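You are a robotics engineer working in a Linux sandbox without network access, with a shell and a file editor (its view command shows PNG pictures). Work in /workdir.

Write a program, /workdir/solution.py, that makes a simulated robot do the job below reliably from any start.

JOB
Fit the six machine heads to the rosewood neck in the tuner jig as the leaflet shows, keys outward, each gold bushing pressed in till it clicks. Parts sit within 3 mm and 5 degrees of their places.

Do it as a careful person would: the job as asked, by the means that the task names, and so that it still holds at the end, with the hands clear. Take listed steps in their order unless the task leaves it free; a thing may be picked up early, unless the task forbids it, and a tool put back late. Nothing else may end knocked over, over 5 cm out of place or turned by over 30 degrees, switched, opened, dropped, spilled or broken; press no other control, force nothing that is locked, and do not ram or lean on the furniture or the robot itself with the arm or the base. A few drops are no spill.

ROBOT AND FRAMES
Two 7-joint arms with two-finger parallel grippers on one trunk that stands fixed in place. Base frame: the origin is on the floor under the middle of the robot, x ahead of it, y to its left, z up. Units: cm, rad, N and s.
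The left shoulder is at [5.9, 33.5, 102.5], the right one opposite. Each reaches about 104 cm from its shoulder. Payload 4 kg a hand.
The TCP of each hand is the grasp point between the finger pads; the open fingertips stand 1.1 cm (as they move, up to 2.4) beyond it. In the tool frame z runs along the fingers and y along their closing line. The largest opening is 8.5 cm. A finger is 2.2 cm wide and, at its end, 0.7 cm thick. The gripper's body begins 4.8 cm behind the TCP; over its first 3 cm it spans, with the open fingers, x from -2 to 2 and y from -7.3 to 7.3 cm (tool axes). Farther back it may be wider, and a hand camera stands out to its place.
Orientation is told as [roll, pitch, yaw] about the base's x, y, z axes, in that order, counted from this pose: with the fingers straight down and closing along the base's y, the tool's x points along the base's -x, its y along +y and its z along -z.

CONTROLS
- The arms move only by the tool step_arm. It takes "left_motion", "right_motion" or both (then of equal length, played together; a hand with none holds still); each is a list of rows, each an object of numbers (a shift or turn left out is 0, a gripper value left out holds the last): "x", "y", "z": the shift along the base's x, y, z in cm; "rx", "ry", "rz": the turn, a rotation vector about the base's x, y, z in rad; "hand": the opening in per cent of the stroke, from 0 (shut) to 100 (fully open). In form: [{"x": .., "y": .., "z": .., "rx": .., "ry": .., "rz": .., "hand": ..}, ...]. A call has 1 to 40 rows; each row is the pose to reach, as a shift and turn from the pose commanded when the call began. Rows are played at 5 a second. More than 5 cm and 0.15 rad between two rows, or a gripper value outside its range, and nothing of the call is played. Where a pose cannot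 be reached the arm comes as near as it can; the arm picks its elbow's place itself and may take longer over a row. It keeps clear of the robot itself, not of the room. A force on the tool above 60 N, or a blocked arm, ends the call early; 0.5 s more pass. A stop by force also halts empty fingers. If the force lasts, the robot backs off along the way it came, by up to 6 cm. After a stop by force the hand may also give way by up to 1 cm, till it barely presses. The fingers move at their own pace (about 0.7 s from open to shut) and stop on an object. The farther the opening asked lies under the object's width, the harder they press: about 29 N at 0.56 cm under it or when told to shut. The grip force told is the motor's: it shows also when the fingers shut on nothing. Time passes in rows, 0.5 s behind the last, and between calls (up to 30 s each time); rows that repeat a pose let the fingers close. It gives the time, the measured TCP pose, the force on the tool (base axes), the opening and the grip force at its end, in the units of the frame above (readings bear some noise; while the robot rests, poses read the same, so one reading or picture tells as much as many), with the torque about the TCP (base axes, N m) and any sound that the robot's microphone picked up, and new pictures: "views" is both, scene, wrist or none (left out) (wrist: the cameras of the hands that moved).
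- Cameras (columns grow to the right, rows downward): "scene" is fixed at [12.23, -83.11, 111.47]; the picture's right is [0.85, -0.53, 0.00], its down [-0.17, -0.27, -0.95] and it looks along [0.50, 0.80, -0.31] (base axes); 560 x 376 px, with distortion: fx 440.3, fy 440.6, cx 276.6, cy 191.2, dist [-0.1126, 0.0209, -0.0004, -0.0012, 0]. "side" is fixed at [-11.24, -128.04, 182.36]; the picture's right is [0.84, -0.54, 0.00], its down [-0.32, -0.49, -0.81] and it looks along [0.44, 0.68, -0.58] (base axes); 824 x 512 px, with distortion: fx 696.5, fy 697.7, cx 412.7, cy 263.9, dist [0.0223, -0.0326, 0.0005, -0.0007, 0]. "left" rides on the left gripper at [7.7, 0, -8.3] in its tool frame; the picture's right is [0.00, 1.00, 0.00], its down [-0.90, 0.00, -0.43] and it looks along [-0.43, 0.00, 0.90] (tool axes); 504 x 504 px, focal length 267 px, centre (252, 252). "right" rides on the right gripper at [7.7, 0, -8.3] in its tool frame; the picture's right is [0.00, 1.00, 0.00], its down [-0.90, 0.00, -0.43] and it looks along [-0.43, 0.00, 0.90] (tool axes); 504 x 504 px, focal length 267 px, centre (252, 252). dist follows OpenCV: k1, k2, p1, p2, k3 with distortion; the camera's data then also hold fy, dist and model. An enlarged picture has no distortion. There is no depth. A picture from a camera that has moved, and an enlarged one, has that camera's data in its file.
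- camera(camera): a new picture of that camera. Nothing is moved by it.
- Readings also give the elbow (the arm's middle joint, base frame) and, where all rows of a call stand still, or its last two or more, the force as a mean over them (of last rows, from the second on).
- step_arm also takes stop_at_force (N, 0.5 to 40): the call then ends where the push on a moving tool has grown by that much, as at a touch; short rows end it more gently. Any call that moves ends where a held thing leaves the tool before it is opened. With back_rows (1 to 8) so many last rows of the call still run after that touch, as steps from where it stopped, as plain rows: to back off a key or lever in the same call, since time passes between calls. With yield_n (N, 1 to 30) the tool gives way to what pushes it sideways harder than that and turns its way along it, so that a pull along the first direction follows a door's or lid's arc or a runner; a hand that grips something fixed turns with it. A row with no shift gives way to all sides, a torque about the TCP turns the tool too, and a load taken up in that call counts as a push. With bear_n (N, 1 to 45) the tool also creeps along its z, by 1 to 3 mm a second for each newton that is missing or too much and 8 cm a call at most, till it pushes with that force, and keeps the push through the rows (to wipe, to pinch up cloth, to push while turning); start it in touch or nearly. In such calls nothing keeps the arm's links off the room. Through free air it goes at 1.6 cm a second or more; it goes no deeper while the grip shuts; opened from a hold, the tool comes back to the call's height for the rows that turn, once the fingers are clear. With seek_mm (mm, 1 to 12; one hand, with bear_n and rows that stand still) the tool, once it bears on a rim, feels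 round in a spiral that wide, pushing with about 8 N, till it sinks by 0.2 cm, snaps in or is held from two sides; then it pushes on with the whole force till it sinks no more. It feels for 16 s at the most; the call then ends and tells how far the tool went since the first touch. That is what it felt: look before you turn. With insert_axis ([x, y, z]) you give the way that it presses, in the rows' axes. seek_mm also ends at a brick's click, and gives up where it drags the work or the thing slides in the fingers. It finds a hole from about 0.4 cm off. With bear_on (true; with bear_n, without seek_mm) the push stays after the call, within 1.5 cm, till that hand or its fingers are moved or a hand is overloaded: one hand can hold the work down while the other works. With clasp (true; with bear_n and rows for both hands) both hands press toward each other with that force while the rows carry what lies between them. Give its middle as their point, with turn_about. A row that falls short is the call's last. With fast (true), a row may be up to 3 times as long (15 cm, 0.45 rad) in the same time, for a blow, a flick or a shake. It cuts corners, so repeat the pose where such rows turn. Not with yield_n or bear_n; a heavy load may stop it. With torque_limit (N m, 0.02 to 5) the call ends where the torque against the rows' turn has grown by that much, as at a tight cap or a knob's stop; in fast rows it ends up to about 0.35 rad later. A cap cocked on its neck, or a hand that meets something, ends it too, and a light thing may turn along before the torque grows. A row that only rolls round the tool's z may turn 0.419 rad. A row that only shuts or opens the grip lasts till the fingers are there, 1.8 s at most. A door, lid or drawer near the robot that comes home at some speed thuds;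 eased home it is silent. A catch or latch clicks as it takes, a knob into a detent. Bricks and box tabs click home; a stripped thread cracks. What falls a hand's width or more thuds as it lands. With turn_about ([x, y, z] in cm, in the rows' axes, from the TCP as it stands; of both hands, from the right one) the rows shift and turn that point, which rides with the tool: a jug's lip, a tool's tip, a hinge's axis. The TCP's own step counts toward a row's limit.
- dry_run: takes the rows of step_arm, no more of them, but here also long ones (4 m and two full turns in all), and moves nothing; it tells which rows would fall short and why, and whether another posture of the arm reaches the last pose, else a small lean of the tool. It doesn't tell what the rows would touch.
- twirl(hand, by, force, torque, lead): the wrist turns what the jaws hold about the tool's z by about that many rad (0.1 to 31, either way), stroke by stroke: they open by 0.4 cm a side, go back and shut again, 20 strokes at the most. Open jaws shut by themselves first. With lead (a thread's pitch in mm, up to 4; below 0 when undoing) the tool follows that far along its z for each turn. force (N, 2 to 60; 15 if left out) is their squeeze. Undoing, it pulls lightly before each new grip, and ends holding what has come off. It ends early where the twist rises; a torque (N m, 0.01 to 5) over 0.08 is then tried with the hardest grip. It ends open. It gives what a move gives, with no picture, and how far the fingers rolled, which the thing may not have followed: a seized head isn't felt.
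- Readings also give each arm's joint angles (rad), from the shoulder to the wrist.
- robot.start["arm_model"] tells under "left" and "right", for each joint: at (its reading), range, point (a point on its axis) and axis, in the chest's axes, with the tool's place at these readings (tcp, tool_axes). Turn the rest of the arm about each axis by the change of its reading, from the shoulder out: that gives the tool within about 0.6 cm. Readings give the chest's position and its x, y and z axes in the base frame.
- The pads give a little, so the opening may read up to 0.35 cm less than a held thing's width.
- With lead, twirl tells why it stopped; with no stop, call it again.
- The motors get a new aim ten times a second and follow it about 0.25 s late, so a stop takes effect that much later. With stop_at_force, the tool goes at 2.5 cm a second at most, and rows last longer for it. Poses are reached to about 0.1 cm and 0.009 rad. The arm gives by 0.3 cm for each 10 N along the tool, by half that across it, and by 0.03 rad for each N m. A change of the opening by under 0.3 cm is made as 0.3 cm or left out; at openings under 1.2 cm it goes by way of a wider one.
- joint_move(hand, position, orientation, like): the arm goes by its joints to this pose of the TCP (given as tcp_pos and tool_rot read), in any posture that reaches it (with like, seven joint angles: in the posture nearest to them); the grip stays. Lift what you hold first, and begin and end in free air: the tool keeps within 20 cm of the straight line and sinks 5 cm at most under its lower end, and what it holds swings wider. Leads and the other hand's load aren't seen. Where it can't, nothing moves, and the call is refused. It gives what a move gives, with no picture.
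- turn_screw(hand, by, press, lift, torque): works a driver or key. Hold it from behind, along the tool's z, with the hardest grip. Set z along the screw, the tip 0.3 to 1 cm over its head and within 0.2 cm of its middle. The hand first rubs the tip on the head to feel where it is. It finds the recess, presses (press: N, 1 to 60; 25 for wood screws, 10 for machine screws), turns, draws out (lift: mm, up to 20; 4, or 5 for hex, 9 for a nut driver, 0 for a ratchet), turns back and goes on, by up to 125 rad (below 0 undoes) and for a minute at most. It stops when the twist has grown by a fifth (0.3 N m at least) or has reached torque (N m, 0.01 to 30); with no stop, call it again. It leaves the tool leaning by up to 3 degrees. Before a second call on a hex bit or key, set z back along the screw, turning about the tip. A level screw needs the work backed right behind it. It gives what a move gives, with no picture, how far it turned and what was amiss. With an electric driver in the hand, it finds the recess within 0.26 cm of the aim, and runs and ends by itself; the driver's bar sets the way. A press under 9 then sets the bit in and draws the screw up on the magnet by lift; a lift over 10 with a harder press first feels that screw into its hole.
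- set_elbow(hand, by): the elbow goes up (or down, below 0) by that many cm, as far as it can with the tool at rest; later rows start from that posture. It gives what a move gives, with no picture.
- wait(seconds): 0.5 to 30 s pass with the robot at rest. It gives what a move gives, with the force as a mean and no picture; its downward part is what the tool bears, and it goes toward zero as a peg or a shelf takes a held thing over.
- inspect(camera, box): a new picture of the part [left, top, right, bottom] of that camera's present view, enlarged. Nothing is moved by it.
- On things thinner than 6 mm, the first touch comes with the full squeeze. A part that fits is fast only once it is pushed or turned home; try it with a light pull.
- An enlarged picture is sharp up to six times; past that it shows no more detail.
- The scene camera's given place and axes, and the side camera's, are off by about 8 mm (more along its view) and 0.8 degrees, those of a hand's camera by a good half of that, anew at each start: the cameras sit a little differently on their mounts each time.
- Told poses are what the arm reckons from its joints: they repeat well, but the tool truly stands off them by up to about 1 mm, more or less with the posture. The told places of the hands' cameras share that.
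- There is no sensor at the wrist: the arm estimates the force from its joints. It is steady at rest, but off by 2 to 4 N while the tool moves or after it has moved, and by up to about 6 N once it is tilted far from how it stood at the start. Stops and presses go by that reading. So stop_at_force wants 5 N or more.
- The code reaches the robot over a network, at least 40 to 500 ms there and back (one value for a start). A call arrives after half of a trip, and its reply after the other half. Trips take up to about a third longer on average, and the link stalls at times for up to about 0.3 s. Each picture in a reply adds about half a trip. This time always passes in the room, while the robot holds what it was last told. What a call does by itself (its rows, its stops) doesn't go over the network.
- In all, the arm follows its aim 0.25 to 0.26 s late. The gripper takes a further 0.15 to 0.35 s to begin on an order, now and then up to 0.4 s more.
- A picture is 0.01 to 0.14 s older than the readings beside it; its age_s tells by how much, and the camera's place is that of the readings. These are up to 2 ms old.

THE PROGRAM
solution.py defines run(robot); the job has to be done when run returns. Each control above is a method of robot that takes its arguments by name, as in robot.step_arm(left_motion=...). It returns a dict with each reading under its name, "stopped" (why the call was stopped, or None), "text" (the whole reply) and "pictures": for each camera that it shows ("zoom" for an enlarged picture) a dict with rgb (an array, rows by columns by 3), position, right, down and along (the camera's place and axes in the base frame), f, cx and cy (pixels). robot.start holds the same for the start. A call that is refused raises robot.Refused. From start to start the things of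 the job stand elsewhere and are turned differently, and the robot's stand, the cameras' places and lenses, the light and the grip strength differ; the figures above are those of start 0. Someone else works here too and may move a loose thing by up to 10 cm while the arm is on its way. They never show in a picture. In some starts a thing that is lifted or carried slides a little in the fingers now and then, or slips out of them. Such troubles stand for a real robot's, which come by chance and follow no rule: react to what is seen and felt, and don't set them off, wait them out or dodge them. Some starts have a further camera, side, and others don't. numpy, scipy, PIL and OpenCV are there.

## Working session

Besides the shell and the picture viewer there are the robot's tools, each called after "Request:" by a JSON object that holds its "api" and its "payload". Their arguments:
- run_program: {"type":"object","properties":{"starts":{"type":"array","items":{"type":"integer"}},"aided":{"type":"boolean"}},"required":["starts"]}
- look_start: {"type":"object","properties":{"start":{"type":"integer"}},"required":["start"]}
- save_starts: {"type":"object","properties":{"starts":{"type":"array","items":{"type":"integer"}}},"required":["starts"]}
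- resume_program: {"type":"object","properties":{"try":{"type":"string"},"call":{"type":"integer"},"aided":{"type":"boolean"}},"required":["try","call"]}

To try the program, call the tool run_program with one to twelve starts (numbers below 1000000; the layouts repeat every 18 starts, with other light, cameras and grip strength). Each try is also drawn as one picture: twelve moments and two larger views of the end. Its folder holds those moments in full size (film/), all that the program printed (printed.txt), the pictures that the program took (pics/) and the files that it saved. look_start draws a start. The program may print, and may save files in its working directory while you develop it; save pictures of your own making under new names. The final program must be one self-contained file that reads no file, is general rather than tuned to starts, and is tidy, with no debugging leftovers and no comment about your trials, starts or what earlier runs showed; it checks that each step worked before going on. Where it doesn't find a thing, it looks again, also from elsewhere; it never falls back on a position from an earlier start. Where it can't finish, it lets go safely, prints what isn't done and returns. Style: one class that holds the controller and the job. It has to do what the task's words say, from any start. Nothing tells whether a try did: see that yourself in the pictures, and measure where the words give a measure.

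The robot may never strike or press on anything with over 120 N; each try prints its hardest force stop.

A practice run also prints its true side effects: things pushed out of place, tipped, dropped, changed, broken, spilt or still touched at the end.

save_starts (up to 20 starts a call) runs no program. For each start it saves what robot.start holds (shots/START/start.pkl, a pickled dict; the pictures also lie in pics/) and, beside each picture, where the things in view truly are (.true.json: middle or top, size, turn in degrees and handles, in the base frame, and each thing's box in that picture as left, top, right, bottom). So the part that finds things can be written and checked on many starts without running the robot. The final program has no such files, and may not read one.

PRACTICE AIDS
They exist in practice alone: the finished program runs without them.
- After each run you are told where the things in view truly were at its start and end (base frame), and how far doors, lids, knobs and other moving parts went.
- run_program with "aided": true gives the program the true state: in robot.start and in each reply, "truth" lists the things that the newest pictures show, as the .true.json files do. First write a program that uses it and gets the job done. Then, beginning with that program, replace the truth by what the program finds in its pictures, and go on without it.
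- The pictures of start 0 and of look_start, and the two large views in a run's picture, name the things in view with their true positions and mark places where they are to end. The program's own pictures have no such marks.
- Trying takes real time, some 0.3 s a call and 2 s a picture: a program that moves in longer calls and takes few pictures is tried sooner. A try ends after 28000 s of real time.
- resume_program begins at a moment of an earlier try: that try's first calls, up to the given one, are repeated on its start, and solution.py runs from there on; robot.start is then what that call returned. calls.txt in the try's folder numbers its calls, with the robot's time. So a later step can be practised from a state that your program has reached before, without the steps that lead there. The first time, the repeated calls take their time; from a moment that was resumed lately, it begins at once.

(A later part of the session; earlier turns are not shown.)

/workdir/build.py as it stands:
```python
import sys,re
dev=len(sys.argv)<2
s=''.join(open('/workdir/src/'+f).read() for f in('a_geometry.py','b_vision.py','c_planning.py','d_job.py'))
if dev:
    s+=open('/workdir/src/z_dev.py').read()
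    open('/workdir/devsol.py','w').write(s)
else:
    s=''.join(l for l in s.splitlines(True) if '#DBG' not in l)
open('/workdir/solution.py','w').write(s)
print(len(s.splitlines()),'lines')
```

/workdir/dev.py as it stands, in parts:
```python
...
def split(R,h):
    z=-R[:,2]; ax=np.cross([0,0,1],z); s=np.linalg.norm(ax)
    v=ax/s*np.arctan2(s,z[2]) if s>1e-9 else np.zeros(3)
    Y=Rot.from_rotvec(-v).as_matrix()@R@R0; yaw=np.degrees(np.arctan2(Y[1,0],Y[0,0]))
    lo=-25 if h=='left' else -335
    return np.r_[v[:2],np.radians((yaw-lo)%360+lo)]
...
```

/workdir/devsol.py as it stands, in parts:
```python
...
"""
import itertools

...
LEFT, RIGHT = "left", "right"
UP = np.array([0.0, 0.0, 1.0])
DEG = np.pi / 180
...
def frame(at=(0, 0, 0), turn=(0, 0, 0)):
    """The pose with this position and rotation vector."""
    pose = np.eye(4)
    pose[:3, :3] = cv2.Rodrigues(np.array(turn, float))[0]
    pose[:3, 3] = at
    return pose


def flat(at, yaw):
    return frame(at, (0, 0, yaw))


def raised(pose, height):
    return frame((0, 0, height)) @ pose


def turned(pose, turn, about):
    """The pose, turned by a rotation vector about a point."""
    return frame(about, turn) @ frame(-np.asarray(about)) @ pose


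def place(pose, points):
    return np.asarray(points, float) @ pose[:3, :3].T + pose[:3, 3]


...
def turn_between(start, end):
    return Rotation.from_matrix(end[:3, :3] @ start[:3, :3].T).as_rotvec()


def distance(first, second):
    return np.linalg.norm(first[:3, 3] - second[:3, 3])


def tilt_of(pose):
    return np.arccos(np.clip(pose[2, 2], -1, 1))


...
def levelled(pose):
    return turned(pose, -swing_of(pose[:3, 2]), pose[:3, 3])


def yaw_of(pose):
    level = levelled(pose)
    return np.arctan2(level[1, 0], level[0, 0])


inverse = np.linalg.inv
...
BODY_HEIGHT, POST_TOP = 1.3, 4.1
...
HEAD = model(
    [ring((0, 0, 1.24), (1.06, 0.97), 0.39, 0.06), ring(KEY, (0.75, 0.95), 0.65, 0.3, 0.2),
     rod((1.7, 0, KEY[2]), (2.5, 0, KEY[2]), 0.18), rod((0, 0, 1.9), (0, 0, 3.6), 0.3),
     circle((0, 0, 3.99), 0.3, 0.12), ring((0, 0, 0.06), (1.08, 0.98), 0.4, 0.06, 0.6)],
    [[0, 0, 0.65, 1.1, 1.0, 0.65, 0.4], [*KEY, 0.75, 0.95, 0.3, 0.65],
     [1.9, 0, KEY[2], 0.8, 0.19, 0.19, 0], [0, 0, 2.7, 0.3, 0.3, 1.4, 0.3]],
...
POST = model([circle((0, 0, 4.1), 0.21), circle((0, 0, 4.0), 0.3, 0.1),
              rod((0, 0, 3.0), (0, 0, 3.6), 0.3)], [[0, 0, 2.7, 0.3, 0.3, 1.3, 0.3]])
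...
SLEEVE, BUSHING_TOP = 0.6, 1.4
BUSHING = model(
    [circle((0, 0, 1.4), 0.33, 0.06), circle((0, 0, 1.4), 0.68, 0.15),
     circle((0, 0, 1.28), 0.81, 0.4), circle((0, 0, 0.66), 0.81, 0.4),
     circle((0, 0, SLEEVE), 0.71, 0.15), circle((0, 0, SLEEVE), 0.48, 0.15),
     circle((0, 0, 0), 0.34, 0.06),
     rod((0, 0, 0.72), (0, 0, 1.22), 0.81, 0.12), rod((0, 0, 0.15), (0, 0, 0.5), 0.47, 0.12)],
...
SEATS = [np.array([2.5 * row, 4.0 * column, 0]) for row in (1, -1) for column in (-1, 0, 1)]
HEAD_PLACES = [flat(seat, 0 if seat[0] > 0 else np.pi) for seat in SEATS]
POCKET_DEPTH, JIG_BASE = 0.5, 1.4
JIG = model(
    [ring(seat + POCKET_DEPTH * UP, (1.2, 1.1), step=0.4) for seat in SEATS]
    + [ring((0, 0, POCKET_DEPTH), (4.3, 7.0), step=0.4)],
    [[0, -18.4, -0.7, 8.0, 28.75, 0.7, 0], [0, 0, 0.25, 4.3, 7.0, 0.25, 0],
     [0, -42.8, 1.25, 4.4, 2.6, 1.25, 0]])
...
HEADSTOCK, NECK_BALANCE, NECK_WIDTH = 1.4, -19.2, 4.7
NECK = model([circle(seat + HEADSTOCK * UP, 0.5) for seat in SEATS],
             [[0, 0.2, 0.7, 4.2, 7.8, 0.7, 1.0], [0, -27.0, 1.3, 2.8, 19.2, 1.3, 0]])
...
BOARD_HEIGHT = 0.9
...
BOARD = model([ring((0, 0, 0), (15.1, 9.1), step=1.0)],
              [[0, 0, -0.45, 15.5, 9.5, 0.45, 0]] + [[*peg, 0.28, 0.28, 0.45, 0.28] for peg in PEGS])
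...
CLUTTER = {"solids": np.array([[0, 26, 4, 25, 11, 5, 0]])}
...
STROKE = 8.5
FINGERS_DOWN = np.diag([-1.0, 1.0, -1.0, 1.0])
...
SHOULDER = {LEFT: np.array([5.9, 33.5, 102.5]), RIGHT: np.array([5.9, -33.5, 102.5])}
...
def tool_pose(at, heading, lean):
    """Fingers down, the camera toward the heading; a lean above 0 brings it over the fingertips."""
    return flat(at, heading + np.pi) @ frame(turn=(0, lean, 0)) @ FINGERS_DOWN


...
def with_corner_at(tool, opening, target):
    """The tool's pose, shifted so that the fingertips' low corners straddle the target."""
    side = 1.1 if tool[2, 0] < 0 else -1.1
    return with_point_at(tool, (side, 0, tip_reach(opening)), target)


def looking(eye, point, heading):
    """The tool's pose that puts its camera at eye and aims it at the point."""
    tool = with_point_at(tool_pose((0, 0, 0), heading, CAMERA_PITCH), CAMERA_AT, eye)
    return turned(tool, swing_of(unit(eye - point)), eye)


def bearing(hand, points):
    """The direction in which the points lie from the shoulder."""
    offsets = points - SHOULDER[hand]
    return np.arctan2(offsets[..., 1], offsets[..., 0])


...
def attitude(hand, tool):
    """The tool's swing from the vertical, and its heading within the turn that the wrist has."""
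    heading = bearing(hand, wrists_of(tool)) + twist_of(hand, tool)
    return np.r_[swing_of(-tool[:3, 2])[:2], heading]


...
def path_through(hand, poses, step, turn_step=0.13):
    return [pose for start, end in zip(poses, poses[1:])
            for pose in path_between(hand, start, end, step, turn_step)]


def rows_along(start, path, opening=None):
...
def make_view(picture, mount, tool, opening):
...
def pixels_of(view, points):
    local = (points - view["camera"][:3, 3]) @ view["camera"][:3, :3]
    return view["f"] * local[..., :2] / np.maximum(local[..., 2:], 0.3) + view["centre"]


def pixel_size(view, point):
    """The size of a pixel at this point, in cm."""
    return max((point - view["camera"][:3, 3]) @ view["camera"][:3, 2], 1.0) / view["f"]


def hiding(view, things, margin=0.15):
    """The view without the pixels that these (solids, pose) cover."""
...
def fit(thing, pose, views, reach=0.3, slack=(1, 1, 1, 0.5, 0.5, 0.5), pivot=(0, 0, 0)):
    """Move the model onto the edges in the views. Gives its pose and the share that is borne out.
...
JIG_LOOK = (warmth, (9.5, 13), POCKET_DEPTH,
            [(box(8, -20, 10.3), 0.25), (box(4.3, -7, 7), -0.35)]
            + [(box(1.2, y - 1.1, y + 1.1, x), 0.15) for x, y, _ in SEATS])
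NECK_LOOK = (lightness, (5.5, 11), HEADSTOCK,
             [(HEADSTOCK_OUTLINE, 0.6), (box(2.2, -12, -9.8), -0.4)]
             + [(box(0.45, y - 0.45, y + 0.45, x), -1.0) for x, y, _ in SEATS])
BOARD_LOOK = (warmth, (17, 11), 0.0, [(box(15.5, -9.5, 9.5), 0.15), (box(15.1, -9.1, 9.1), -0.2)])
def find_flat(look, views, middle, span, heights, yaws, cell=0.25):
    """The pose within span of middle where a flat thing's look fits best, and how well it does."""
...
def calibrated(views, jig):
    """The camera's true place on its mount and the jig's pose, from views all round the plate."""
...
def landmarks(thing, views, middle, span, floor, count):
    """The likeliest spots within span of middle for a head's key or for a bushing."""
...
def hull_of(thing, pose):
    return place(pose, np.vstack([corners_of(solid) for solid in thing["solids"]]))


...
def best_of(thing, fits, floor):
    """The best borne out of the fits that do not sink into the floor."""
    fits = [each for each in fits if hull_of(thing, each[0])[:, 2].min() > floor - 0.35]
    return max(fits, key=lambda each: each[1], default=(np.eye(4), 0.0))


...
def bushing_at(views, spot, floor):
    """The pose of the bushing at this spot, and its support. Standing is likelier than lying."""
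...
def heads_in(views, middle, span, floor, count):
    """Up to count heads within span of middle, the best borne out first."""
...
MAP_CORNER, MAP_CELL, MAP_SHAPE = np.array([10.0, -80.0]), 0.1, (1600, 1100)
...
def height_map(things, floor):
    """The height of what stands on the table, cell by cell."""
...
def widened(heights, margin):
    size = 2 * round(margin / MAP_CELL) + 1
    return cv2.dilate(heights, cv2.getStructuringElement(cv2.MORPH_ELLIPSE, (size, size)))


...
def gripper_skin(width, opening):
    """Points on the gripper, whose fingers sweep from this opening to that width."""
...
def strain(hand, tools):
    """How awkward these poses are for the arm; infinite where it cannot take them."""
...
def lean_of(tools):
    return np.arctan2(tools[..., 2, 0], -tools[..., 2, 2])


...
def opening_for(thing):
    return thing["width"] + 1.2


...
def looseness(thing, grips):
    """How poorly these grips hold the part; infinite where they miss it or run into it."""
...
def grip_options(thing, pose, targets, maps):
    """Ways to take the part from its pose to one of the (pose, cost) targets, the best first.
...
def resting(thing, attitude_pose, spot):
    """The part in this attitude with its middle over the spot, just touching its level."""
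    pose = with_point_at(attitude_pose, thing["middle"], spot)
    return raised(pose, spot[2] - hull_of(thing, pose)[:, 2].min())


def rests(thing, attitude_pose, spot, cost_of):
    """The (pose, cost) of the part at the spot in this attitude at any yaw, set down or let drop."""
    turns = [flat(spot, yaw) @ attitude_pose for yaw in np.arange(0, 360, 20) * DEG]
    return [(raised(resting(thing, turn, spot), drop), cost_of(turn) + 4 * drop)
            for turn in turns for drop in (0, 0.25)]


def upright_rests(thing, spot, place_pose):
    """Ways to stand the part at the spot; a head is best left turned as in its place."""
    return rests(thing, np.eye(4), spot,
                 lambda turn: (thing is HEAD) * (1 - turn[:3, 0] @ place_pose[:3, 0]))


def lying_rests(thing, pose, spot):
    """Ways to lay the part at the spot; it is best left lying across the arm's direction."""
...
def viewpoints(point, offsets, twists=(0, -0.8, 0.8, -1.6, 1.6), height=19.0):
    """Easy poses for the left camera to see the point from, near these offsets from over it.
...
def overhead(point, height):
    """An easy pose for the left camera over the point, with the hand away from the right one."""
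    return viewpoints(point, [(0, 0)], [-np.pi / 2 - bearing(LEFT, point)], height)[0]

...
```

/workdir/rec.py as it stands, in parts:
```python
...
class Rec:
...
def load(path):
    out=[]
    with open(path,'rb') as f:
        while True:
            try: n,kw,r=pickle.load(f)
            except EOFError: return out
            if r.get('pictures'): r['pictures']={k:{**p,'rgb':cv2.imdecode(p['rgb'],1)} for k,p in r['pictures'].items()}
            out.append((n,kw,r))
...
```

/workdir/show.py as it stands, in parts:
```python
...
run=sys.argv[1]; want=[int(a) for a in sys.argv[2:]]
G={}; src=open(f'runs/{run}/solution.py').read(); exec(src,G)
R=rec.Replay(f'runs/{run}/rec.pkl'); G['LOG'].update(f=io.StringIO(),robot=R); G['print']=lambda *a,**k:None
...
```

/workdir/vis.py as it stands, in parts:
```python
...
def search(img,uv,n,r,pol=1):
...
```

```bash
cd /workdir && cat > src/d_job.py <<'E'

# ---------------------------------------------------------------- the job

PARKED = {LEFT: tool_pose((55, 30, 105), 0, 0.3), RIGHT: tool_pose((38, -42, 105), 120 * DEG, 0)}
HOME_JOINTS = [0.0, 0.3, 0.0, 1.7, 0.0, 0.9, 0.0]
SLIDING = (1, 1, 0.02, 0.002, 0.002, 0.1)
ON_NECK = BODY_HEIGHT + HEADSTOCK - SLEEVE
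ALL_SEATS = set(range(len(SEATS)))


class TunerFitter:
    """Holds what is known of the scene and works through the leaflet.

    A step that finds something amiss raises RuntimeError; the loop above it then frees the hands,
    looks afresh and goes on from what it sees.
    """

    def __init__(self, robot):
        self.robot = robot
        self.reading = dict(robot.start)
        self.aim = {hand: self.tool(hand) for hand in (LEFT, RIGHT)}
        self.mount, self.lens = np.eye(4), None
        self.table = self.jig = self.neck = self.neck_home = self.board = None
        self.loose = []
        self.held = self.neck_in_hand = None
        self.seated, self.pressed, self.neck_laid = set(), set(), False
        self.surveys = self.detours = 0

    # ------------------------------------------------------------ moving

    def tool(self, hand):
        turn = Rotation.from_euler("xyz", self.reading[hand + "_tool_rot"]).as_rotvec()
        return frame(self.reading[hand + "_tcp_pos"], turn) @ FINGERS_DOWN

    def opening(self, hand):
        return self.reading[hand + "_opening"]

    def move(self, hand, goals, opening=None, step=4.0, touch=None, bearing_on=False):
        """Go through the goals, at most till the force grows by touch. Tells if they were reached.

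        Rows count from the last commanded pose, which is not told. It is kept in self.aim and
        corrected by the readings whenever the hand is free.
        """
        path = path_through(hand, [self.aim[hand], *goals], step) + goals[-1:]
        limit = {} if touch is None else {"stop_at_force": touch}
        while path:
            count = 40 if np.linalg.norm(turn_between(path[0], path[:20][-1])) < 1 else 20
            part, path = path[:count], path[count:]
            rows = rows_along(self.aim[hand], part, opening)
            reply = self.robot.step_arm(**{hand + "_motion": rows}, **limit)
            self.reading.update(reply)
            self.aim[hand] = part[-1]
            log("move", hand, part[-1][:3, 3], self.tool(hand)[:3, 3] - part[-1][:3, 3], turn_between(part[-1], self.tool(hand)) / DEG, self.reading[hand + "_contact_force"], self.opening(hand), (reply["stopped"] or "")[:90], [line for line in reply["text"].split("\n") if "reach" in line or "heard" in line])  #DBG
            if reply["stopped"] or "out of reach" in reply["text"]:
                self.aim[hand] = self.tool(hand)
                return False
        if not bearing_on:
            aim, tool = self.aim[hand], self.tool(hand)
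            share = 1.0 if distance(aim, tool) > 0.22 else 0.25
            aim = turned(aim, share * turn_between(aim, tool), aim[:3, 3])
            self.aim[hand] = frame(share * (tool[:3, 3] - aim[:3, 3])) @ aim
        return True

    def route(self, start, goal):
        """Up, across above all that stands on the table, and down to the goal."""
        level = self.table + 11
        lifted = [raised(pose, level - pose[2, 3]) for pose in (start, goal) if pose[2, 3] < level]
        return lifted + [goal]

    def travel(self, hand, goal, opening=None):
        step = 2.5 if self.held else 4.0
        if not self.move(hand, self.route(self.aim[hand], goal), opening, step):
            raise RuntimeError(f"the {hand} hand was stopped on its way")

    def shift(self, hand, goal, opening=None, step=1.0):
        """A short straight move near the work."""
        if not self.move(hand, [goal], opening, step, touch=12):
            raise RuntimeError(f"the {hand} hand met something")

    def lower(self, hand, goals, touch):
        """Go gently down through the goals; gives how far above the last the hand was held up."""
        self.move(hand, goals, step=0.25, touch=touch, bearing_on=True)
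        return self.tool(hand)[2, 3] - goals[-1][2, 3]

    def set_opening(self, hand, opening):
        rows = rows_along(self.aim[hand], [self.aim[hand]] * 3, opening)
        self.reading.update(self.robot.step_arm(**{hand + "_motion": rows}))
        log("grip", hand, opening, self.opening(hand), self.reading["stopped"], self.reading[hand + "_contact_force"], [line for line in self.reading["text"].split("\n") if "heard" in line])  #DBG
        return self.opening(hand)

    def in_reach(self, hand, goals):
        path = path_through(hand, [self.aim[hand], *goals], 40, 0.5)[:40]
        reply = self.robot.dry_run(**{hand + "_motion": rows_along(self.aim[hand], path)})
        log("dry", reply["text"][:200])  #DBG
        return "fall short" not in reply["text"]

    def park(self, hand):
        """Take the hand aside, and the left arm into a posture with room to turn either way."""
        aim = self.aim[hand]
        if aim[2, 3] < 97:
            inward = 0.1 * (SHOULDER[hand] - aim[:3, 3])
            self.move(hand, [raised(aim, 5), frame((*inward[:2], 98 - aim[2, 3])) @ aim])
        turn = Rotation.from_matrix((PARKED[hand] @ FINGERS_DOWN)[:3, :3]).as_euler("xyz")
        like = HOME_JOINTS if hand == LEFT else list(self.reading["right_joint angles"])
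        self.reading.update(self.robot.joint_move(
            hand=hand, position=PARKED[hand][:3, 3].tolist(), orientation=turn.tolist(), like=like))
        self.aim[hand] = self.tool(hand)
        log("park", hand, self.aim[hand][:3, 3], self.reading[hand + "_joint angles"])  #DBG

    def unwind(self):
        """If the left wrist has flipped over, bring it back by way of the parking place."""
        if not self.held and abs(self.reading["left_joint angles"][4]) > 1.6:
            self.park(LEFT)

    # ------------------------------------------------------------ looking

    def look(self, point=None, half=5.0):
        """The left camera's view, enlarged to half a width round the point if there is one."""
        tool = self.tool(LEFT)
        if point is None:
            reply = self.robot.camera(camera=LEFT)
            picture = reply["pictures"][LEFT]
        else:
            whole = {**self.lens, "camera": tool @ self.lens["in_tool"] @ self.mount}
            size = int(np.clip(half / pixel_size(whole, point), 42, whole["centre"].min()))
            u, v = np.clip(pixels_of(whole, point), size, 2 * whole["centre"] - size).astype(int)
            box = [int(u - size), int(v - size), int(u + size), int(v + size)]
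            reply = self.robot.inspect(camera=LEFT, box=box)
            picture = reply["pictures"]["zoom"]
        view = make_view(picture, self.mount, tool, self.opening(LEFT))
        truth(reply, point)  #DBG
        if point is None:
            self.lens = {"f": view["f"], "centre": view["centre"],
                         "in_tool": inverse(tool) @ view["told"]}
        return view

    def look_from(self, tool, point=None, half=5.0):
        self.unwind()
        self.travel(LEFT, tool, None if self.held else STROKE)
        return self.without_held(self.look(point, half))

    def look_round(self, point, half=5.0):
        """Three close views of a point, all from the side that is away from the clutter."""
        point = np.array([point[0], point[1], max(point[2], self.table + 2)])
        aside = np.clip(self.board[1, 3] + 2 - point[1], -6, 0)
        offsets = [(2, aside + 5.5), (-5, aside), (2, aside - 5.5)]
        return [self.look_from(tool, point, half) for tool in viewpoints(point, offsets)]

    def without_held(self, view):
        if not self.held:
            return view
        thing, in_tool = self.held
        return hiding(view, [(thing["solids"], view["tool"] @ in_tool)], 0.3)

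    def find_jig(self):
        """Find the plate from high up; look from other places if it does not show."""
        for x, height in ((62, 112), (68, 114), (56, 108)):
            views = []
            for y in (25, 5, -12):
                eye = np.array([x + 0.15 * min(y, 0), y, height])
                self.move(LEFT, [raised(self.aim[LEFT], max(90 - self.aim[LEFT][2, 3], 0)),
                                 looking(eye, eye - UP, -np.pi / 2)])
                views.append(self.without_held(self.look()))
            levels = np.arange(68, 84.0) if self.jig is None else [self.jig[2, 3]]
            yaws = np.arange(-30, 31, 5) * DEG
            jig, score = find_flat(JIG_LOOK, views, (68, 0), 28, levels, yaws)
            log("jig", jig[:3, 3], score)  #DBG
            if score > 0.5:
                self.jig, self.table = jig, jig[2, 3] - JIG_BASE
                return
        raise RuntimeError("the jig was not found")

    def calibrate(self):
        """Find how the left camera truly sits, from views of the plate all round."""
        self.find_jig()
        middle = self.jig[:3, 3]
        tools = [viewpoints(middle, [(out, 0)], [twist])[0]
                 for twist, out in ((-2.2, 0), (-1.1, -7), (0, 2), (0.9, -6), (1.9, 0))]
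        mount, jig, error = calibrated([self.look_from(tool, middle, 9.5) for tool in tools],
                                       self.jig)
        log("calibrated", mount[:3, 3], turn_between(np.eye(4), mount) / DEG, jig[:3, 3], yaw_of(jig) / DEG, error)  #DBG
        if error > 0.06:
            raise RuntimeError("the views of the jig do not agree")
        self.mount, self.jig, self.table = mount, jig, jig[2, 3] - JIG_BASE

    def head_place(self, seat):
        return self.jig @ HEAD_PLACES[seat]

    def bushing_place(self, seat):
        return raised(self.head_place(seat), ON_NECK)

    def refit_jig(self, views, reach=0.4):
        """Measure the plate in these views. Tells whether it is where it was."""
        covers = [(HEAD["solids"], self.head_place(seat)) for seat in self.seated]
        jig, share = fit(JIG, self.jig, [hiding(view, covers, 0.1) for view in views], reach,
                         SLIDING)
        log("refit jig", jig[:3, 3] - self.jig[:3, 3], yaw_of(jig) / DEG, share)  #DBG
        if share > 0.5:
            self.jig = jig
        return share > 0.5

    def locate_jig(self):
        """Measure the plate from close by, and search for it if it has been moved."""
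        for _ in range(3):
            views = self.look_round(self.jig[:3, 3], 9.0)
            if self.refit_jig(views, 0.8):
                return views
            self.find_jig()
        raise RuntimeError("the jig was not found again")

    def survey(self):
        """Look over the work area, from other places each time, and find what lies there."""
        x, y = self.jig[:2, 3] + np.array([(-7, -1), (-4, -9), (-10, -5)])[self.surveys % 3]
        self.surveys += 1
        spots = [np.array([x + 4 * (-1) ** index, y + 7.5 * index, self.table]) for index in range(7)]
        views = [self.look_from(overhead(spot, 28)) for spot in spots]
        yaws = np.arange(-30, 31, 3) * DEG
        board, _ = find_flat(BOARD_LOOK, views, (x, y + 27), 22, [self.table + BOARD_HEIGHT], yaws)
        self.board, _ = fit(BOARD, board, views, 0.5, SLIDING)
        covers = [(HEAD["solids"], self.head_place(seat)) for seat in self.seated]
        middle, span = (x, y + 16), (24, 32)
        self.loose = []
        if not self.neck_laid:
            self.find_neck(views)
        covers.append((NECK["solids"], self.neck))
        if self.seated != ALL_SEATS:
            heads = heads_in([hiding(view, covers, 0.25) for view in views], middle, span,
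                             self.table, len(ALL_SEATS - self.seated))
            self.loose = [(HEAD, pose) for pose, share in heads if share > 0.4]
            log("heads", [(place(pose, HEAD["middle"]).round(1), round(tilt_of(pose) / DEG), round(share, 2)) for pose, share in heads])  #DBG
            covers += [(HEAD["solids"], pose) for _, pose in self.loose]
        if self.neck_laid and self.surveys % 2:
            covers = [(POST["solids"], self.head_place(seat)) for seat in self.seated]
        covers += [(BUSHING["solids"], self.bushing_place(seat)) for seat in self.pressed]
        found = landmarks(BUSHING, [hiding(view, covers, 0.25) for view in views], middle, span,
                          self.table, len(ALL_SEATS - self.pressed) + 2 * self.neck_laid)
        log("bushings", [(spot.round(1), round(score, 2)) for spot, score in found], "board", self.board[:3, 3], "neck", self.neck[:3, 3])  #DBG
        self.loose += [(BUSHING, flat(spot - 1.3 * UP, 0)) for spot, _ in found]

    def find_neck(self, views):
        """Find the headstock, on the table or on the jig."""
        levels = self.table + np.array([0, 1.4, 2.7, 4.1, 5.5])
        neck, score = find_flat(NECK_LOOK, views, self.jig[:2, 3] - (12, 0), 20, levels,
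                                np.arange(-39, 40, 3) * DEG)
        on_table = neck[2, 3] < self.table + 2 and distance(neck, self.jig) > 11
        if on_table:
            neck = raised(neck, self.table - neck[2, 3])
        self.neck, share = fit(NECK, neck, views, 0.6,
                               SLIDING if on_table else (1, 1, 1, 0.05, 0.1, 0.1))
        log("found neck", self.neck[:3, 3], turn_between(np.eye(4), self.neck) / DEG, score, share)  #DBG
        if self.neck_home is None:
            self.neck_home = self.neck

    def examine(self, thing, pose):
        """The exact pose of the part that is expected here, from close views."""
        middle = place(pose, thing["middle"])
        views = self.look_round(middle, 5.5 if thing is HEAD else 4.0)
        if thing is HEAD:
            found = [fit(HEAD, pose, views, 0.5)]
            if found[0][1] < 0.75:
                covers = [(HEAD["solids"], self.head_place(seat)) for seat in self.seated]
                covers += [(other["solids"], at) for other, at in self.loose]
                views = [hiding(view, covers, 0.1) for view in views]
                found += heads_in(views, middle, 4.0, self.table, 1)
        else:
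            found = [bushing_at(views, spot, self.table)
                     for spot, _ in landmarks(BUSHING, views, middle, 1.5, self.table, 1)]
        pose, share = best_of(thing, found, self.table)
        log("examined", thing["name"], pose[:3, 3], tilt_of(pose) / DEG, yaw_of(pose) / DEG, share)  #DBG
        if share < 0.58:
            raise RuntimeError(f"a {thing['name']} is not where it was")
        if tilt_of(pose) < 3 * DEG:
            pose = levelled(pose)
        gaps = np.array([self.table, self.board[2, 3]]) - hull_of(thing, pose)[:, 2].min()
        return raised(pose, gaps[np.abs(gaps) < 0.25].sum())

    def examine_held(self):
        """Measure how the held part sits in the fingers, in which it may have slid.

        They hold it in their middle: what it seems to lie aside is the camera's own error.
        """
        thing, in_tool = self.held
        if abs(self.opening(LEFT) - thing["width"]) > 0.3:
            raise RuntimeError(f"the {thing['name']} has left the fingers")
        pose, pivot = self.tool(LEFT) @ in_tool, np.mean(thing["span"]) * UP
        view = self.look(place(pose, thing["middle"]), 5.0)
        slack = (0.3, 0.3, 0.1, 0.04, 0.04, 0.15)
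        found = fit(thing, pose, [view], 0.4, slack, pivot)
        if found[1] < 0.65:
            starts = [raised(turned(pose, turn * view["tool"][:3, 1], place(pose, pivot)), -drop)
                      for turn in (-0.25, 0, 0.25) for drop in (0, 0.4, 0.8)]
            fits = [fit(thing, start, [view], 0.8, slack, pivot) for start in starts]
            found = max([found] + [(at, share - 0.1) for at, share in fits],
                        key=lambda each: each[1])
        log("held", place(inverse(view["tool"]), place(found[0], pivot)), place(found[0], pivot) - place(pose, pivot), turn_between(pose, found[0]) / DEG, found[1])  #DBG
        if found[1] < 0.45:
            raise RuntimeError(f"the {thing['name']} sits badly in the fingers")
        in_tool = inverse(view["tool"]) @ found[0]
        correction = frame((0, -0.4 * place(in_tool, pivot)[1] * (found[1] > 0.75), 0))
        self.held = (thing, correction @ in_tool)
        self.mount = inverse(self.lens["in_tool"]) @ correction @ self.lens["in_tool"] @ self.mount
        return view["tool"] @ self.held[1]

    # ------------------------------------------------------------ handling the small parts

    def scene(self):
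        things = [(JIG, self.jig), (NECK, self.neck), (BOARD, self.board)] + self.loose
        things += [(HEAD, self.head_place(seat)) for seat in self.seated]
        return things + [(BUSHING, self.bushing_place(seat)) for seat in self.pressed]

    def free_spot(self):
        """The place on the board with the most room round it, within easy reach."""
        level = self.board[2, 3]
        bare = np.abs(height_map(self.scene(), self.table) - level) < 0.05
        room = cv2.distanceTransform(bare.astype(np.uint8), cv2.DIST_L2, 5) * MAP_CELL
        spots = np.argwhere(room > 0.5)[:, ::-1] * MAP_CELL + MAP_CORNER
        liked = place(self.board, (-3, -2, 0))[:2]
        scores = np.minimum(room[room > 0.5], 6) - 0.1 * np.linalg.norm(spots - liked, axis=1)
        return np.r_[spots[np.argmax(scores)], level]

    def plan(self, thing, pose):
        """The part's pose, a grip, where to take it, and the seat if that is its final place.

        A part that cannot go straight to its place is first stood on the board, or else laid
        there, or else just moved there. Each such detour makes the next one less welcome.
        """
        if thing is HEAD:
            seats = sorted(ALL_SEATS - self.seated)
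            places = [(self.head_place(seat), 1.0 * (SEATS[seat][0] < 0)) for seat in seats]
        else:
            seat = min(self.seated - self.pressed)
            places = [(self.bushing_place(seat) @ flat(lift * UP, spin * DEG), lift)
                      for lift in (0.4, 0.8, 1.2) for spin in range(0, 360, 15)]
            seats = [seat] * len(places)
        spot = self.free_spot()
        stages = [places, upright_rests(thing, spot, places[0][0])]
        if tilt_of(pose) > 55 * DEG:
            stages.append(lying_rests(thing, pose, spot))
        if tilt_of(pose) > 115 * DEG:
            stages.append(rests(thing, pose if thing is HEAD else frame(turn=(0, np.pi, 0)), spot,
                                lambda turn: 0.0))
        heights = height_map(self.scene(), self.table)
        clutter = height_map([(CLUTTER, self.board)], self.table)
        maps = widened(heights, 0.25), np.maximum(widened(heights, 0.7), clutter)
        best = (np.inf, None)
        for stage, targets in enumerate(stages):
            detour = 4 * stage * (1 + self.detours)
            options = grip_options(thing, pose, targets, maps) if detour < best[0] else []
            for cost, start, grip, index in options:
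                target = targets[index][0]
                log("option", stage, round(cost, 2), (start @ grip)[:3, 3], attitude(LEFT, start @ grip)[2] / DEG, lean_of(start @ grip) / DEG, "->", (target @ grip)[:3, 3], attitude(LEFT, target @ grip)[2] / DEG, lean_of(target @ grip) / DEG, looseness(thing, grip[None]), tilt_of(target) / DEG, targets[index][1])  #DBG
                if cost + detour >= best[0]:
                    break
                if self.in_reach(LEFT, self.route(self.aim[LEFT], start @ grip)
                                 + self.route(start @ grip, target @ grip)):
                    best = (cost + detour, (start, grip, target, None if stage else seats[index]))
                    break
        if best[1] is None:
            raise RuntimeError(f"there is no way to grip a {thing['name']}")
        return best[1]

    def pick(self, thing, pose, grip):
        """Check from just above that the part is still there, and take it."""
        opening, tool = opening_for(thing), pose @ grip
        lowest = place(tool, gripper_skin(thing["width"], opening))[:, 2].min()
        self.travel(LEFT, raised(tool, max(self.table + 6.2 - lowest, 2)), opening)
        view = self.look(place(pose, thing["middle"]), 4.5)
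        moved, share = fit(thing, pose, [view], 0.5, (0.5, 0.5, 0.02, 0.005, 0.005, 0.05))
        log("hover", moved[:3, 3] - pose[:3, 3], share)  #DBG
        if share < 0.45:
            raise RuntimeError(f"a {thing['name']} has been moved")
        pivot = np.mean(thing["span"]) * UP
        self.shift(LEFT, frame(place(moved, pivot) - place(pose, pivot)) @ tool)
        if abs(self.set_opening(LEFT, 0) - thing["width"]) > 0.22:
            raise RuntimeError(f"the fingers did not close on a {thing['name']}")
        in_tool = inverse(self.tool(LEFT)) @ moved
        self.held = (thing, frame((0, -place(in_tool, pivot)[1], 0)) @ in_tool)

    def tool_for(self, target):
        """The tool's pose that has the held part at the target."""
        return target @ inverse(self.held[1])

    def release(self):
        thing, self.held = self.held[0], None
        self.set_opening(LEFT, opening_for(thing))
        self.move(LEFT, [raised(self.aim[LEFT], 3)], step=1.0)

    def set_down(self, target):
        """Put the held part at rest on the board."""
        thing = self.held[0]
        self.travel(LEFT, self.tool_for(raised(target, 3)))
        self.examine_held()
        self.shift(LEFT, self.tool_for(raised(target, 1)))
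        self.lower(LEFT, [self.tool_for(target)], 6)
        self.release()
        self.loose.insert(0, (thing, target))

    def seat_head(self, seat):
        """Lower the held head into its pocket, and let go only when it is on the floor."""
        self.travel(LEFT, self.tool_for(raised(self.head_place(seat), 4.5)))
        for attempt in range(8):
            self.shift(LEFT, self.tool_for(raised(self.head_place(seat), 1.6)))
            self.examine_held()
            if not self.refit_jig([self.without_held(self.look(self.jig[:3, 3], 9.0))]):
                self.locate_jig()
                self.travel(LEFT, self.tool_for(raised(self.head_place(seat), 4.5)))
                continue
            target = self.head_place(seat)
            goal = self.tool_for(frame(probing(attempt)) @ target)
            short = self.lower(LEFT, [raised(goal, 0.9), raised(goal, -0.1)], 10)
            log("seat", attempt, self.tool(LEFT)[:3, 3] - goal[:3, 3])  #DBG
            if short < 0.38:
                head = self.examine_held()
                log("seated", head[:3, 3] - target[:3, 3], turn_between(target, head) / DEG)  #DBG
                if distance(head, target) < 0.35 and tilt_of(head) < 5 * DEG:
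                    self.release()
                    self.seated.add(seat)
                    return
        raise RuntimeError("a machine head does not go into its pocket")

    def thread_bushing(self, seat, target):
        """Lower the held bushing over its post, and let go only when it is well down."""
        post = self.head_place(seat)
        depth, spin = target[2, 3] - post[2, 3], yaw_of(target)

        def over(height, offset=(0, 0, 0)):
            return self.tool_for(flat(post[:3, 3] + height * UP + offset, spin))

        aside = -1.7 * flat((0, 0, 0), attitude(LEFT, over(0))[2])[:3, 0]
        self.travel(LEFT, over(POST_TOP + 1.8, aside))
        for attempt in range(8):
            self.shift(LEFT, over(POST_TOP + 0.9, aside))
            self.examine_held()
            view = self.look(place(post, POST_TOP * UP), 5.0)
            post = self.measure_post(self.without_held(view), seat)
            offset = probing(attempt)
            self.shift(LEFT, over(POST_TOP + 0.5, offset))
            short = self.lower(LEFT, [over(POST_TOP - 0.6, offset)], 10)
            log("thread", attempt, short)  #DBG
            if short < 0.3:
                short = self.lower(LEFT, [over(depth, offset)], 8)
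                log("threaded", short)  #DBG
                if short < 0.5:
                    self.release()
                    return
            self.move(LEFT, [over(POST_TOP + 0.7, offset)], step=1.0)
        raise RuntimeError("a bushing does not go onto its post")

    def measure_post(self, view, seat):
        """Where the head in this seat stands, by the tip of its post."""
        covers = [(BUSHING["solids"], self.bushing_place(other)) for other in self.pressed]
        start = self.head_place(seat)
        post, share = fit(POST, start, [hiding(view, covers)], 0.35,
                          (0.3, 0.3, 0.02, 0.002, 0.002, 0.002))
        log("post", post[:3, 3] - start[:3, 3], share)  #DBG
        if share < 0.4:
            raise RuntimeError("a post is not where it was")
        return post

    def press_bushing(self, seat):
        """Press the bushing on this post home, with the fingertips astride the post."""
        start = self.bushing_place(seat)
        top = place(start, BUSHING_TOP * UP)
        heading = bearing(LEFT, top)
        tools = np.array([with_corner_at(tool_pose(top, heading, lean), 0.9, top)
                          for lean in np.arange(10, 36, 2.5) * DEG])
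        tool = tools[np.argmin(strain(LEFT, tools) + lean_of(tools))]
        inward = -flat(top, heading)[:3, 0]
        self.travel(LEFT, raised(tool, 2.4), 2.6)
        for force in (28, 34, 40):
            bushing, share = fit(BUSHING, raised(start, 0.2), [self.look(top, 4.0)], 0.4,
                                 (0.3, 0.3, 0.1, 0.005, 0.005, 0.005))
            log("on post", bushing[:3, 3] - start[:3, 3], share)  #DBG
            if share < 0.5:
                raise RuntimeError("a bushing is not on its post")
            tool = with_corner_at(tool, 0.9, np.r_[bushing[:2, 3], top[2]])
            self.shift(LEFT, raised(tool, 0.6), 1.6)
            self.set_opening(LEFT, 0.9)
            self.move(LEFT, [frame(0.9 * inward - 5 * UP) @ tool], step=0.15, touch=force,
                      bearing_on=True)
            clicked = re.search(r"heard:.*(snap|click)", self.reading["text"])
            self.move(LEFT, [raised(tool, 0.6)], step=0.5)
            self.move(LEFT, [raised(tool, 2.4)], 2.6, step=1.0)
            if clicked:
                self.pressed.add(seat)
                return
        raise RuntimeError("a bushing does not click")

    def bring(self, thing):
        """Take the next loose part of this kind one step nearer to its place."""
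        if not any(other is thing for other, _ in self.loose):
            self.survey()
        ours = [index for index, (other, _) in enumerate(self.loose) if other is thing]
        if not ours:
            raise RuntimeError(f"no loose {thing['name']} was found")
        index = min(ours, key=lambda index: tilt_of(self.loose[index][1]) > 15 * DEG)
        pose = self.examine(thing, self.loose.pop(index if not self.detours else ours[0])[1])
        self.unwind()
        pose, grip, target, seat = self.plan(thing, pose)
        self.pick(thing, pose, grip)
        self.detours = self.detours + 1 if seat is None else 0
        if seat is None:
            self.set_down(target)
        elif thing is HEAD:
            self.seat_head(seat)
        else:
            self.thread_bushing(seat, target)
            self.press_bushing(seat)

    # ------------------------------------------------------------ handling the neck

    def measure_neck(self, view, slack, start):
        neck, share = fit(NECK, start, [view], 0.7, slack, (0, NECK_BALANCE, 0))
        log("neck", neck[:3, 3], neck[:3, 3] - start[:3, 3], turn_between(start, neck) / DEG, share)  #DBG
        if share < 0.5:
            raise RuntimeError("the neck is not where it should be")
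        self.neck = neck

    def take_neck(self):
        """Grip the neck at its balance point with the right hand and lift it above the posts."""
        holes = place(self.neck, HEADSTOCK * UP)
        self.measure_neck(self.look_from(overhead(holes, 22), holes, 9.0), SLIDING, self.neck)
        balance = np.array([0, NECK_BALANCE, 0.4])
        grips = [with_corner_at(tool_pose(balance, np.pi / 2, lean), NECK_WIDTH,
                                balance + (0, -np.sign(lean) * 0.6, 0))
                 for lean in np.array([15, 25, 5, -15]) * DEG]
        ends = np.array([self.neck, raised(self.jig, BODY_HEIGHT)])
        grip = min(grips, key=lambda grip: max(strain(RIGHT, ends @ grip).max(), 1.0))
        self.travel(RIGHT, raised(self.neck @ grip, 5), 7.2)
        self.measure_neck(self.look(holes, 9.0), SLIDING, self.neck)
        self.shift(RIGHT, self.neck @ grip)
        if abs(self.set_opening(RIGHT, 0) - NECK_WIDTH) > 0.4:
            raise RuntimeError("the fingers did not close on the neck")
        self.neck_in_hand = inverse(self.tool(RIGHT)) @ self.neck
        rise = self.jig[2, 3] + POST_TOP + 1.5 - self.neck[2, 3]
        if not self.move(RIGHT, [raised(self.aim[RIGHT], rise)], step=1.0):
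            raise RuntimeError("the neck could not be lifted")

    def lay_neck(self):
        """Lower the neck over the six posts and into the cradle."""
        self.take_neck()
        tips = place(self.jig, POST_TOP * UP)
        view = self.look_from(overhead(tips, 20), tips, 8.5)
        if not self.refit_jig([view]):
            raise RuntimeError("the jig is not where it was")
        astray = np.array([self.measure_post(view, seat)[:3, 3] for seat in range(len(SEATS))])
        astray -= place(self.jig, SEATS)
        target = frame((astray.max(0) + astray.min(0)) * (0.5, 0.5, 0)) @ self.jig
        in_grip = (0.3, 0.4, 0.15, 0.03, 0.004, 0.02)

        def take_to(height, **options):
            """Move the neck to this height over its place; gives how far it seems above that."""
            self.move(RIGHT, [raised(target, height) @ inverse(self.neck_in_hand)], **options)
            if abs(self.opening(RIGHT) - NECK_WIDTH) > 0.5:
                raise RuntimeError("the neck has left the fingers")
            self.measure_neck(self.look(tips, 8.5), in_grip, self.tool(RIGHT) @ self.neck_in_hand)
            log("neck off", self.neck[:3, 3] - raised(target, height)[:3, 3], turn_between(target, self.neck) / DEG)  #DBG
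            return self.neck[2, 3] - target[2, 3] - height

        for _ in range(5):
            for height in (POST_TOP + 1.5, POST_TOP + 0.6):
                take_to(height, step=1.5)
                self.neck_in_hand = inverse(self.tool(RIGHT)) @ self.neck
            if take_to(POST_TOP - 1.0, step=0.3, touch=10, bearing_on=True) > 0.5:
                continue
            if take_to(BODY_HEIGHT, step=0.3, touch=10, bearing_on=True) < 0.4:
                break
        else:
            raise RuntimeError("the neck does not go over the posts")
        self.neck_in_hand = None
        self.set_opening(RIGHT, 7.2)
        self.park(RIGHT)
        self.measure_neck(self.look(tips, 8.5), in_grip, raised(target, BODY_HEIGHT))
        self.neck_laid = True

    # ------------------------------------------------------------ the leaflet's steps

    def check_heads(self):
        """Look which pockets hold a head as they should."""
        views = self.locate_jig()
        self.seated = set()
        for seat in ALL_SEATS:
            target = self.head_place(seat)
            head, share = fit(HEAD, target, views, 0.4)
            turn = np.linalg.norm(turn_between(target, head))
            log("check", seat, head[:3, 3] - target[:3, 3], turn_between(target, head) / DEG, share)  #DBG
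            if share > 0.55 and distance(head, target) < 0.3 and turn < 7 * DEG:
                self.seated.add(seat)

    def free_hands(self):
        """After trouble: put down what the hands still hold, and take them up and away."""
        if self.held and self.opening(LEFT) > 0.3:
            thing, in_tool = self.held
            pose = self.tool(LEFT) @ in_tool
            target = resting(thing, levelled(pose) if tilt_of(pose) < 0.7 else pose, self.free_spot())
            self.move(LEFT, self.route(self.aim[LEFT], raised(self.tool_for(target), 3)), step=2.5)
            self.lower(LEFT, [self.tool_for(target)], 6)
        self.held = None
        if self.neck_in_hand is not None and self.opening(RIGHT) > NECK_WIDTH - 0.5:
            home = self.neck_home @ inverse(self.neck_in_hand)
            self.move(RIGHT, self.route(self.aim[RIGHT], raised(home, 2)), step=1.5)
            self.lower(RIGHT, [home], 8)
        self.neck_in_hand = None
        for hand in (LEFT, RIGHT):
            if distance(self.aim[hand], PARKED[hand]) > 1:
                self.set_opening(hand, max(self.opening(hand), 1.0) + 1.4)
                self.park(hand)

    def next_step(self):
        checkpoint(self)  #DBG
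        if self.board is None:
            self.calibrate()
            self.survey()
        elif self.seated != ALL_SEATS:
            self.bring(HEAD)
        elif not self.neck_laid:
            self.check_heads()
            if self.seated == ALL_SEATS:
                self.lay_neck()
        else:
            self.bring(BUSHING)

    def work(self):
        if not restore(self):  #DBG
         for hand in (RIGHT, LEFT):  #DBG
            self.park(hand)  #DBG
        troubles = 0
        while self.pressed != ALL_SEATS and troubles < 6 and self.detours < 8:
            try:
                self.next_step()
            except (RuntimeError, self.robot.Refused) as trouble:
                print("Trying again:", trouble)
                log("TROUBLE", trouble)  #DBG
                troubles += 1
                self.free_hands()
                self.loose, self.detours = [], 0
                if self.board is not None and not self.neck_laid:
                    self.survey()
        self.park(LEFT)


def probing(attempt):
    """No offset for the first two attempts at a fit, then small ones all round."""
    angle = 2.4 * attempt
    return 0.09 * (attempt > 1) * np.array([np.cos(angle), np.sin(angle), 0])


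def run(robot):
    TunerFitter(robot).work()
E
sed -i 's/^import itertools$/import itertools\nimport re/' src/a_geometry.py
cat > src/z_dev.py <<'E'

import sys,os,pickle; sys.path.insert(0,'/workdir')
import rec, traceback
np.set_printoptions(precision=2,suppress=True,linewidth=250,legacy='1.25')
LOG={'f':None,'robot':None}
def log(*a):
    r=LOG['robot']
    def f(x):
        if isinstance(x,(float,np.floating)): return '%.2f'%x
        return str(x)
    print('[%d]'%r.i,*map(f,a),file=LOG['f'],flush=True)
def truth(reply,point):
    if point is None or not reply.get('truth'): return
    near=[t for t in reply['truth'] if 'centre' in t and np.linalg.norm(np.array(t['centre'])-point)<3.2]
    if near: log('   truth',[(t['name'][:6],t['centre'],t.get('tilt'),t.get('turn',t.get('yaw'))) for t in near])
def checkpoint(job):
    if not isinstance(LOG['robot'],rec.Rec): return
    st={k:v for k,v in job.__dict__.items() if k!='robot'}
    st['reading']={k:v for k,v in st['reading'].items() if k!='pictures'}
    st['loose']=[(t['name'],p) for t,p in st['loose']]
    pickle.dump(st,open('state_%d.pkl'%LOG['robot'].i,'wb')); log('CHECKPOINT',sorted(job.seated),job.neck_laid,sorted(job.pressed))
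def restore(job):
    if job.robot.start['time_s']==0: return False
    st=pickle.load(open(open('/workdir/resume.txt').read().strip(),'rb'))
    st['loose']=[({HEAD['name']:HEAD,BUSHING['name']:BUSHING}[n],p) for n,p in st['loose']]
    job.__dict__.update(st); return True
_run=run
def run(robot):
    robot=rec.Rec(robot); LOG['f']=open('log.txt','w'); LOG['robot']=robot
    open('source.py','w').write(open('/workdir/devsol.py').read())
    try: _run(robot)
    except Exception: log(traceback.format_exc()); print(traceback.format_exc()[-400:])
E
sed -i "s#runs/{run}/solution.py#runs/{run}/source.py#" show.py
python3 build.py && python3 -m pyflakes devsol.py 2>/dev/null | head; python3 - <<'E'
import pickle
tr,out=pickle.load(open('/workdir/runs/011_start1/views.pkl','rb'))
print(tr[0],[t for t in tr if t['name'][0]=='m'][0])
E
```

```text
1505 lines
{'name': 'tuner jig', 'centre': [73.0, -21.5, 76.0], 'size': [57.5, 16.0, 3.9], 'yaw': -90.0, 'tilt': 0, 'foot_top_z': [74.0, 77.9]} {'name': 'machine head', 'centre': [51.5, 28.2, 76.5], 'size': [2.0, 5.2, 4.1], 'yaw': 99.0, 'tilt': 24, 'foot_top_z': [73.5, 79.4]}
```

Request:
{"api": "run_program", "payload": {"starts": [4], "aided": true}}

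```text
start 4: the program ran to its end; ended at 637 s after 360 calls; force stops 0; side effects: none; picture: runs/013_start4/film.png
truly, at the start (base frame, cm): tuner jig middle [73.0, -21.5, 76.0], turned -90.0 degrees; rosewood neck middle [56.2, -25.3, 75.3], turned -94.0 degrees; machine head middle [57.5, 26.6, 76.9], turned -86.0 degrees; machine head middle [57.5, 20.6, 76.9], turned -86.0 degrees; machine head middle [57.5, 14.5, 76.9], turned -90.0 degrees; machine head middle [65.5, 12.0, 76.9], turned -11.0 degrees; machine head middle [66.6, 19.0, 76.9], turned 113.0 degrees; machine head middle [58.3, 9.5, 76.0], turned -99.0 degrees; gold bushing middle [71.8, 17.6, 75.6], turned 69.0 degrees; gold bushing middle [78.8, 11.2, 75.6], turned 3.0 degrees; gold bushing middle [72.4, 10.2, 74.7], turned 159.0 degrees; gold bushing middle [82.5, 29.3, 75.6], turned 49.0 degrees; gold bushing middle [72.1, 28.9, 75.6], turned -2.0 degrees; gold bushing middle [81.0, 14.5, 75.6], turned -180.0 degrees; grey t-shirt middle [66.5, 45.6, 78.1], its own corners (two of the hem, then the upper outer ends) [[52.9, 50.0, 74.2], [66.5, 47.4, 74.1], [57.9, 37.9, 74.3], [59.5, 53.5, 74.1]], the middle of its top edge [80.4, 44.7, 74.9], 13% lying open; tuner board middle [68.5, 20.5, 74.9], turned -90.0 degrees
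truly, at the end (base frame, cm): tuner jig middle [73.0, -21.5, 76.0], turned -90.0 degrees; rosewood neck middle [73.1, -22.3, 78.2], turned -90.0 degrees; machine head middle [77.0, 0.9, 77.4], turned -90.0 degrees; machine head middle [77.0, -3.1, 77.4], turned -90.0 degrees; machine head middle [77.0, -7.1, 77.4], turned -90.0 degrees; machine head middle [69.1, -7.1, 77.4], turned 90.0 degrees; machine head middle [69.0, 0.9, 77.9], turned 88.0 degrees; machine head middle [69.1, -3.1, 77.4], turned 90.0 degrees; gold bushing middle [75.6, 0.9, 78.3], turned 40.0 degrees; gold bushing middle [75.6, -3.1, 78.3], turned -10.0 degrees; gold bushing middle [70.6, -3.1, 78.5], turned -145.0 degrees; gold bushing middle [70.6, -7.1, 78.5], turned -6.0 degrees; gold bushing middle [70.6, 0.9, 78.6], turned -110.0 degrees; gold bushing middle [75.6, -7.1, 78.3], turned 167.0 degrees; grey t-shirt middle [66.5, 45.6, 78.1], its own corners (two of the hem, then the upper outer ends) [[52.9, 50.0, 74.2], [66.5, 47.4, 74.1], [57.9, 37.9, 74.3], [59.5, 53.5, 74.1]], the middle of its top edge [80.4, 44.7, 74.9], 13% lying open; tuner board middle [68.5, 20.5, 74.9], turned -90.0 degrees
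```

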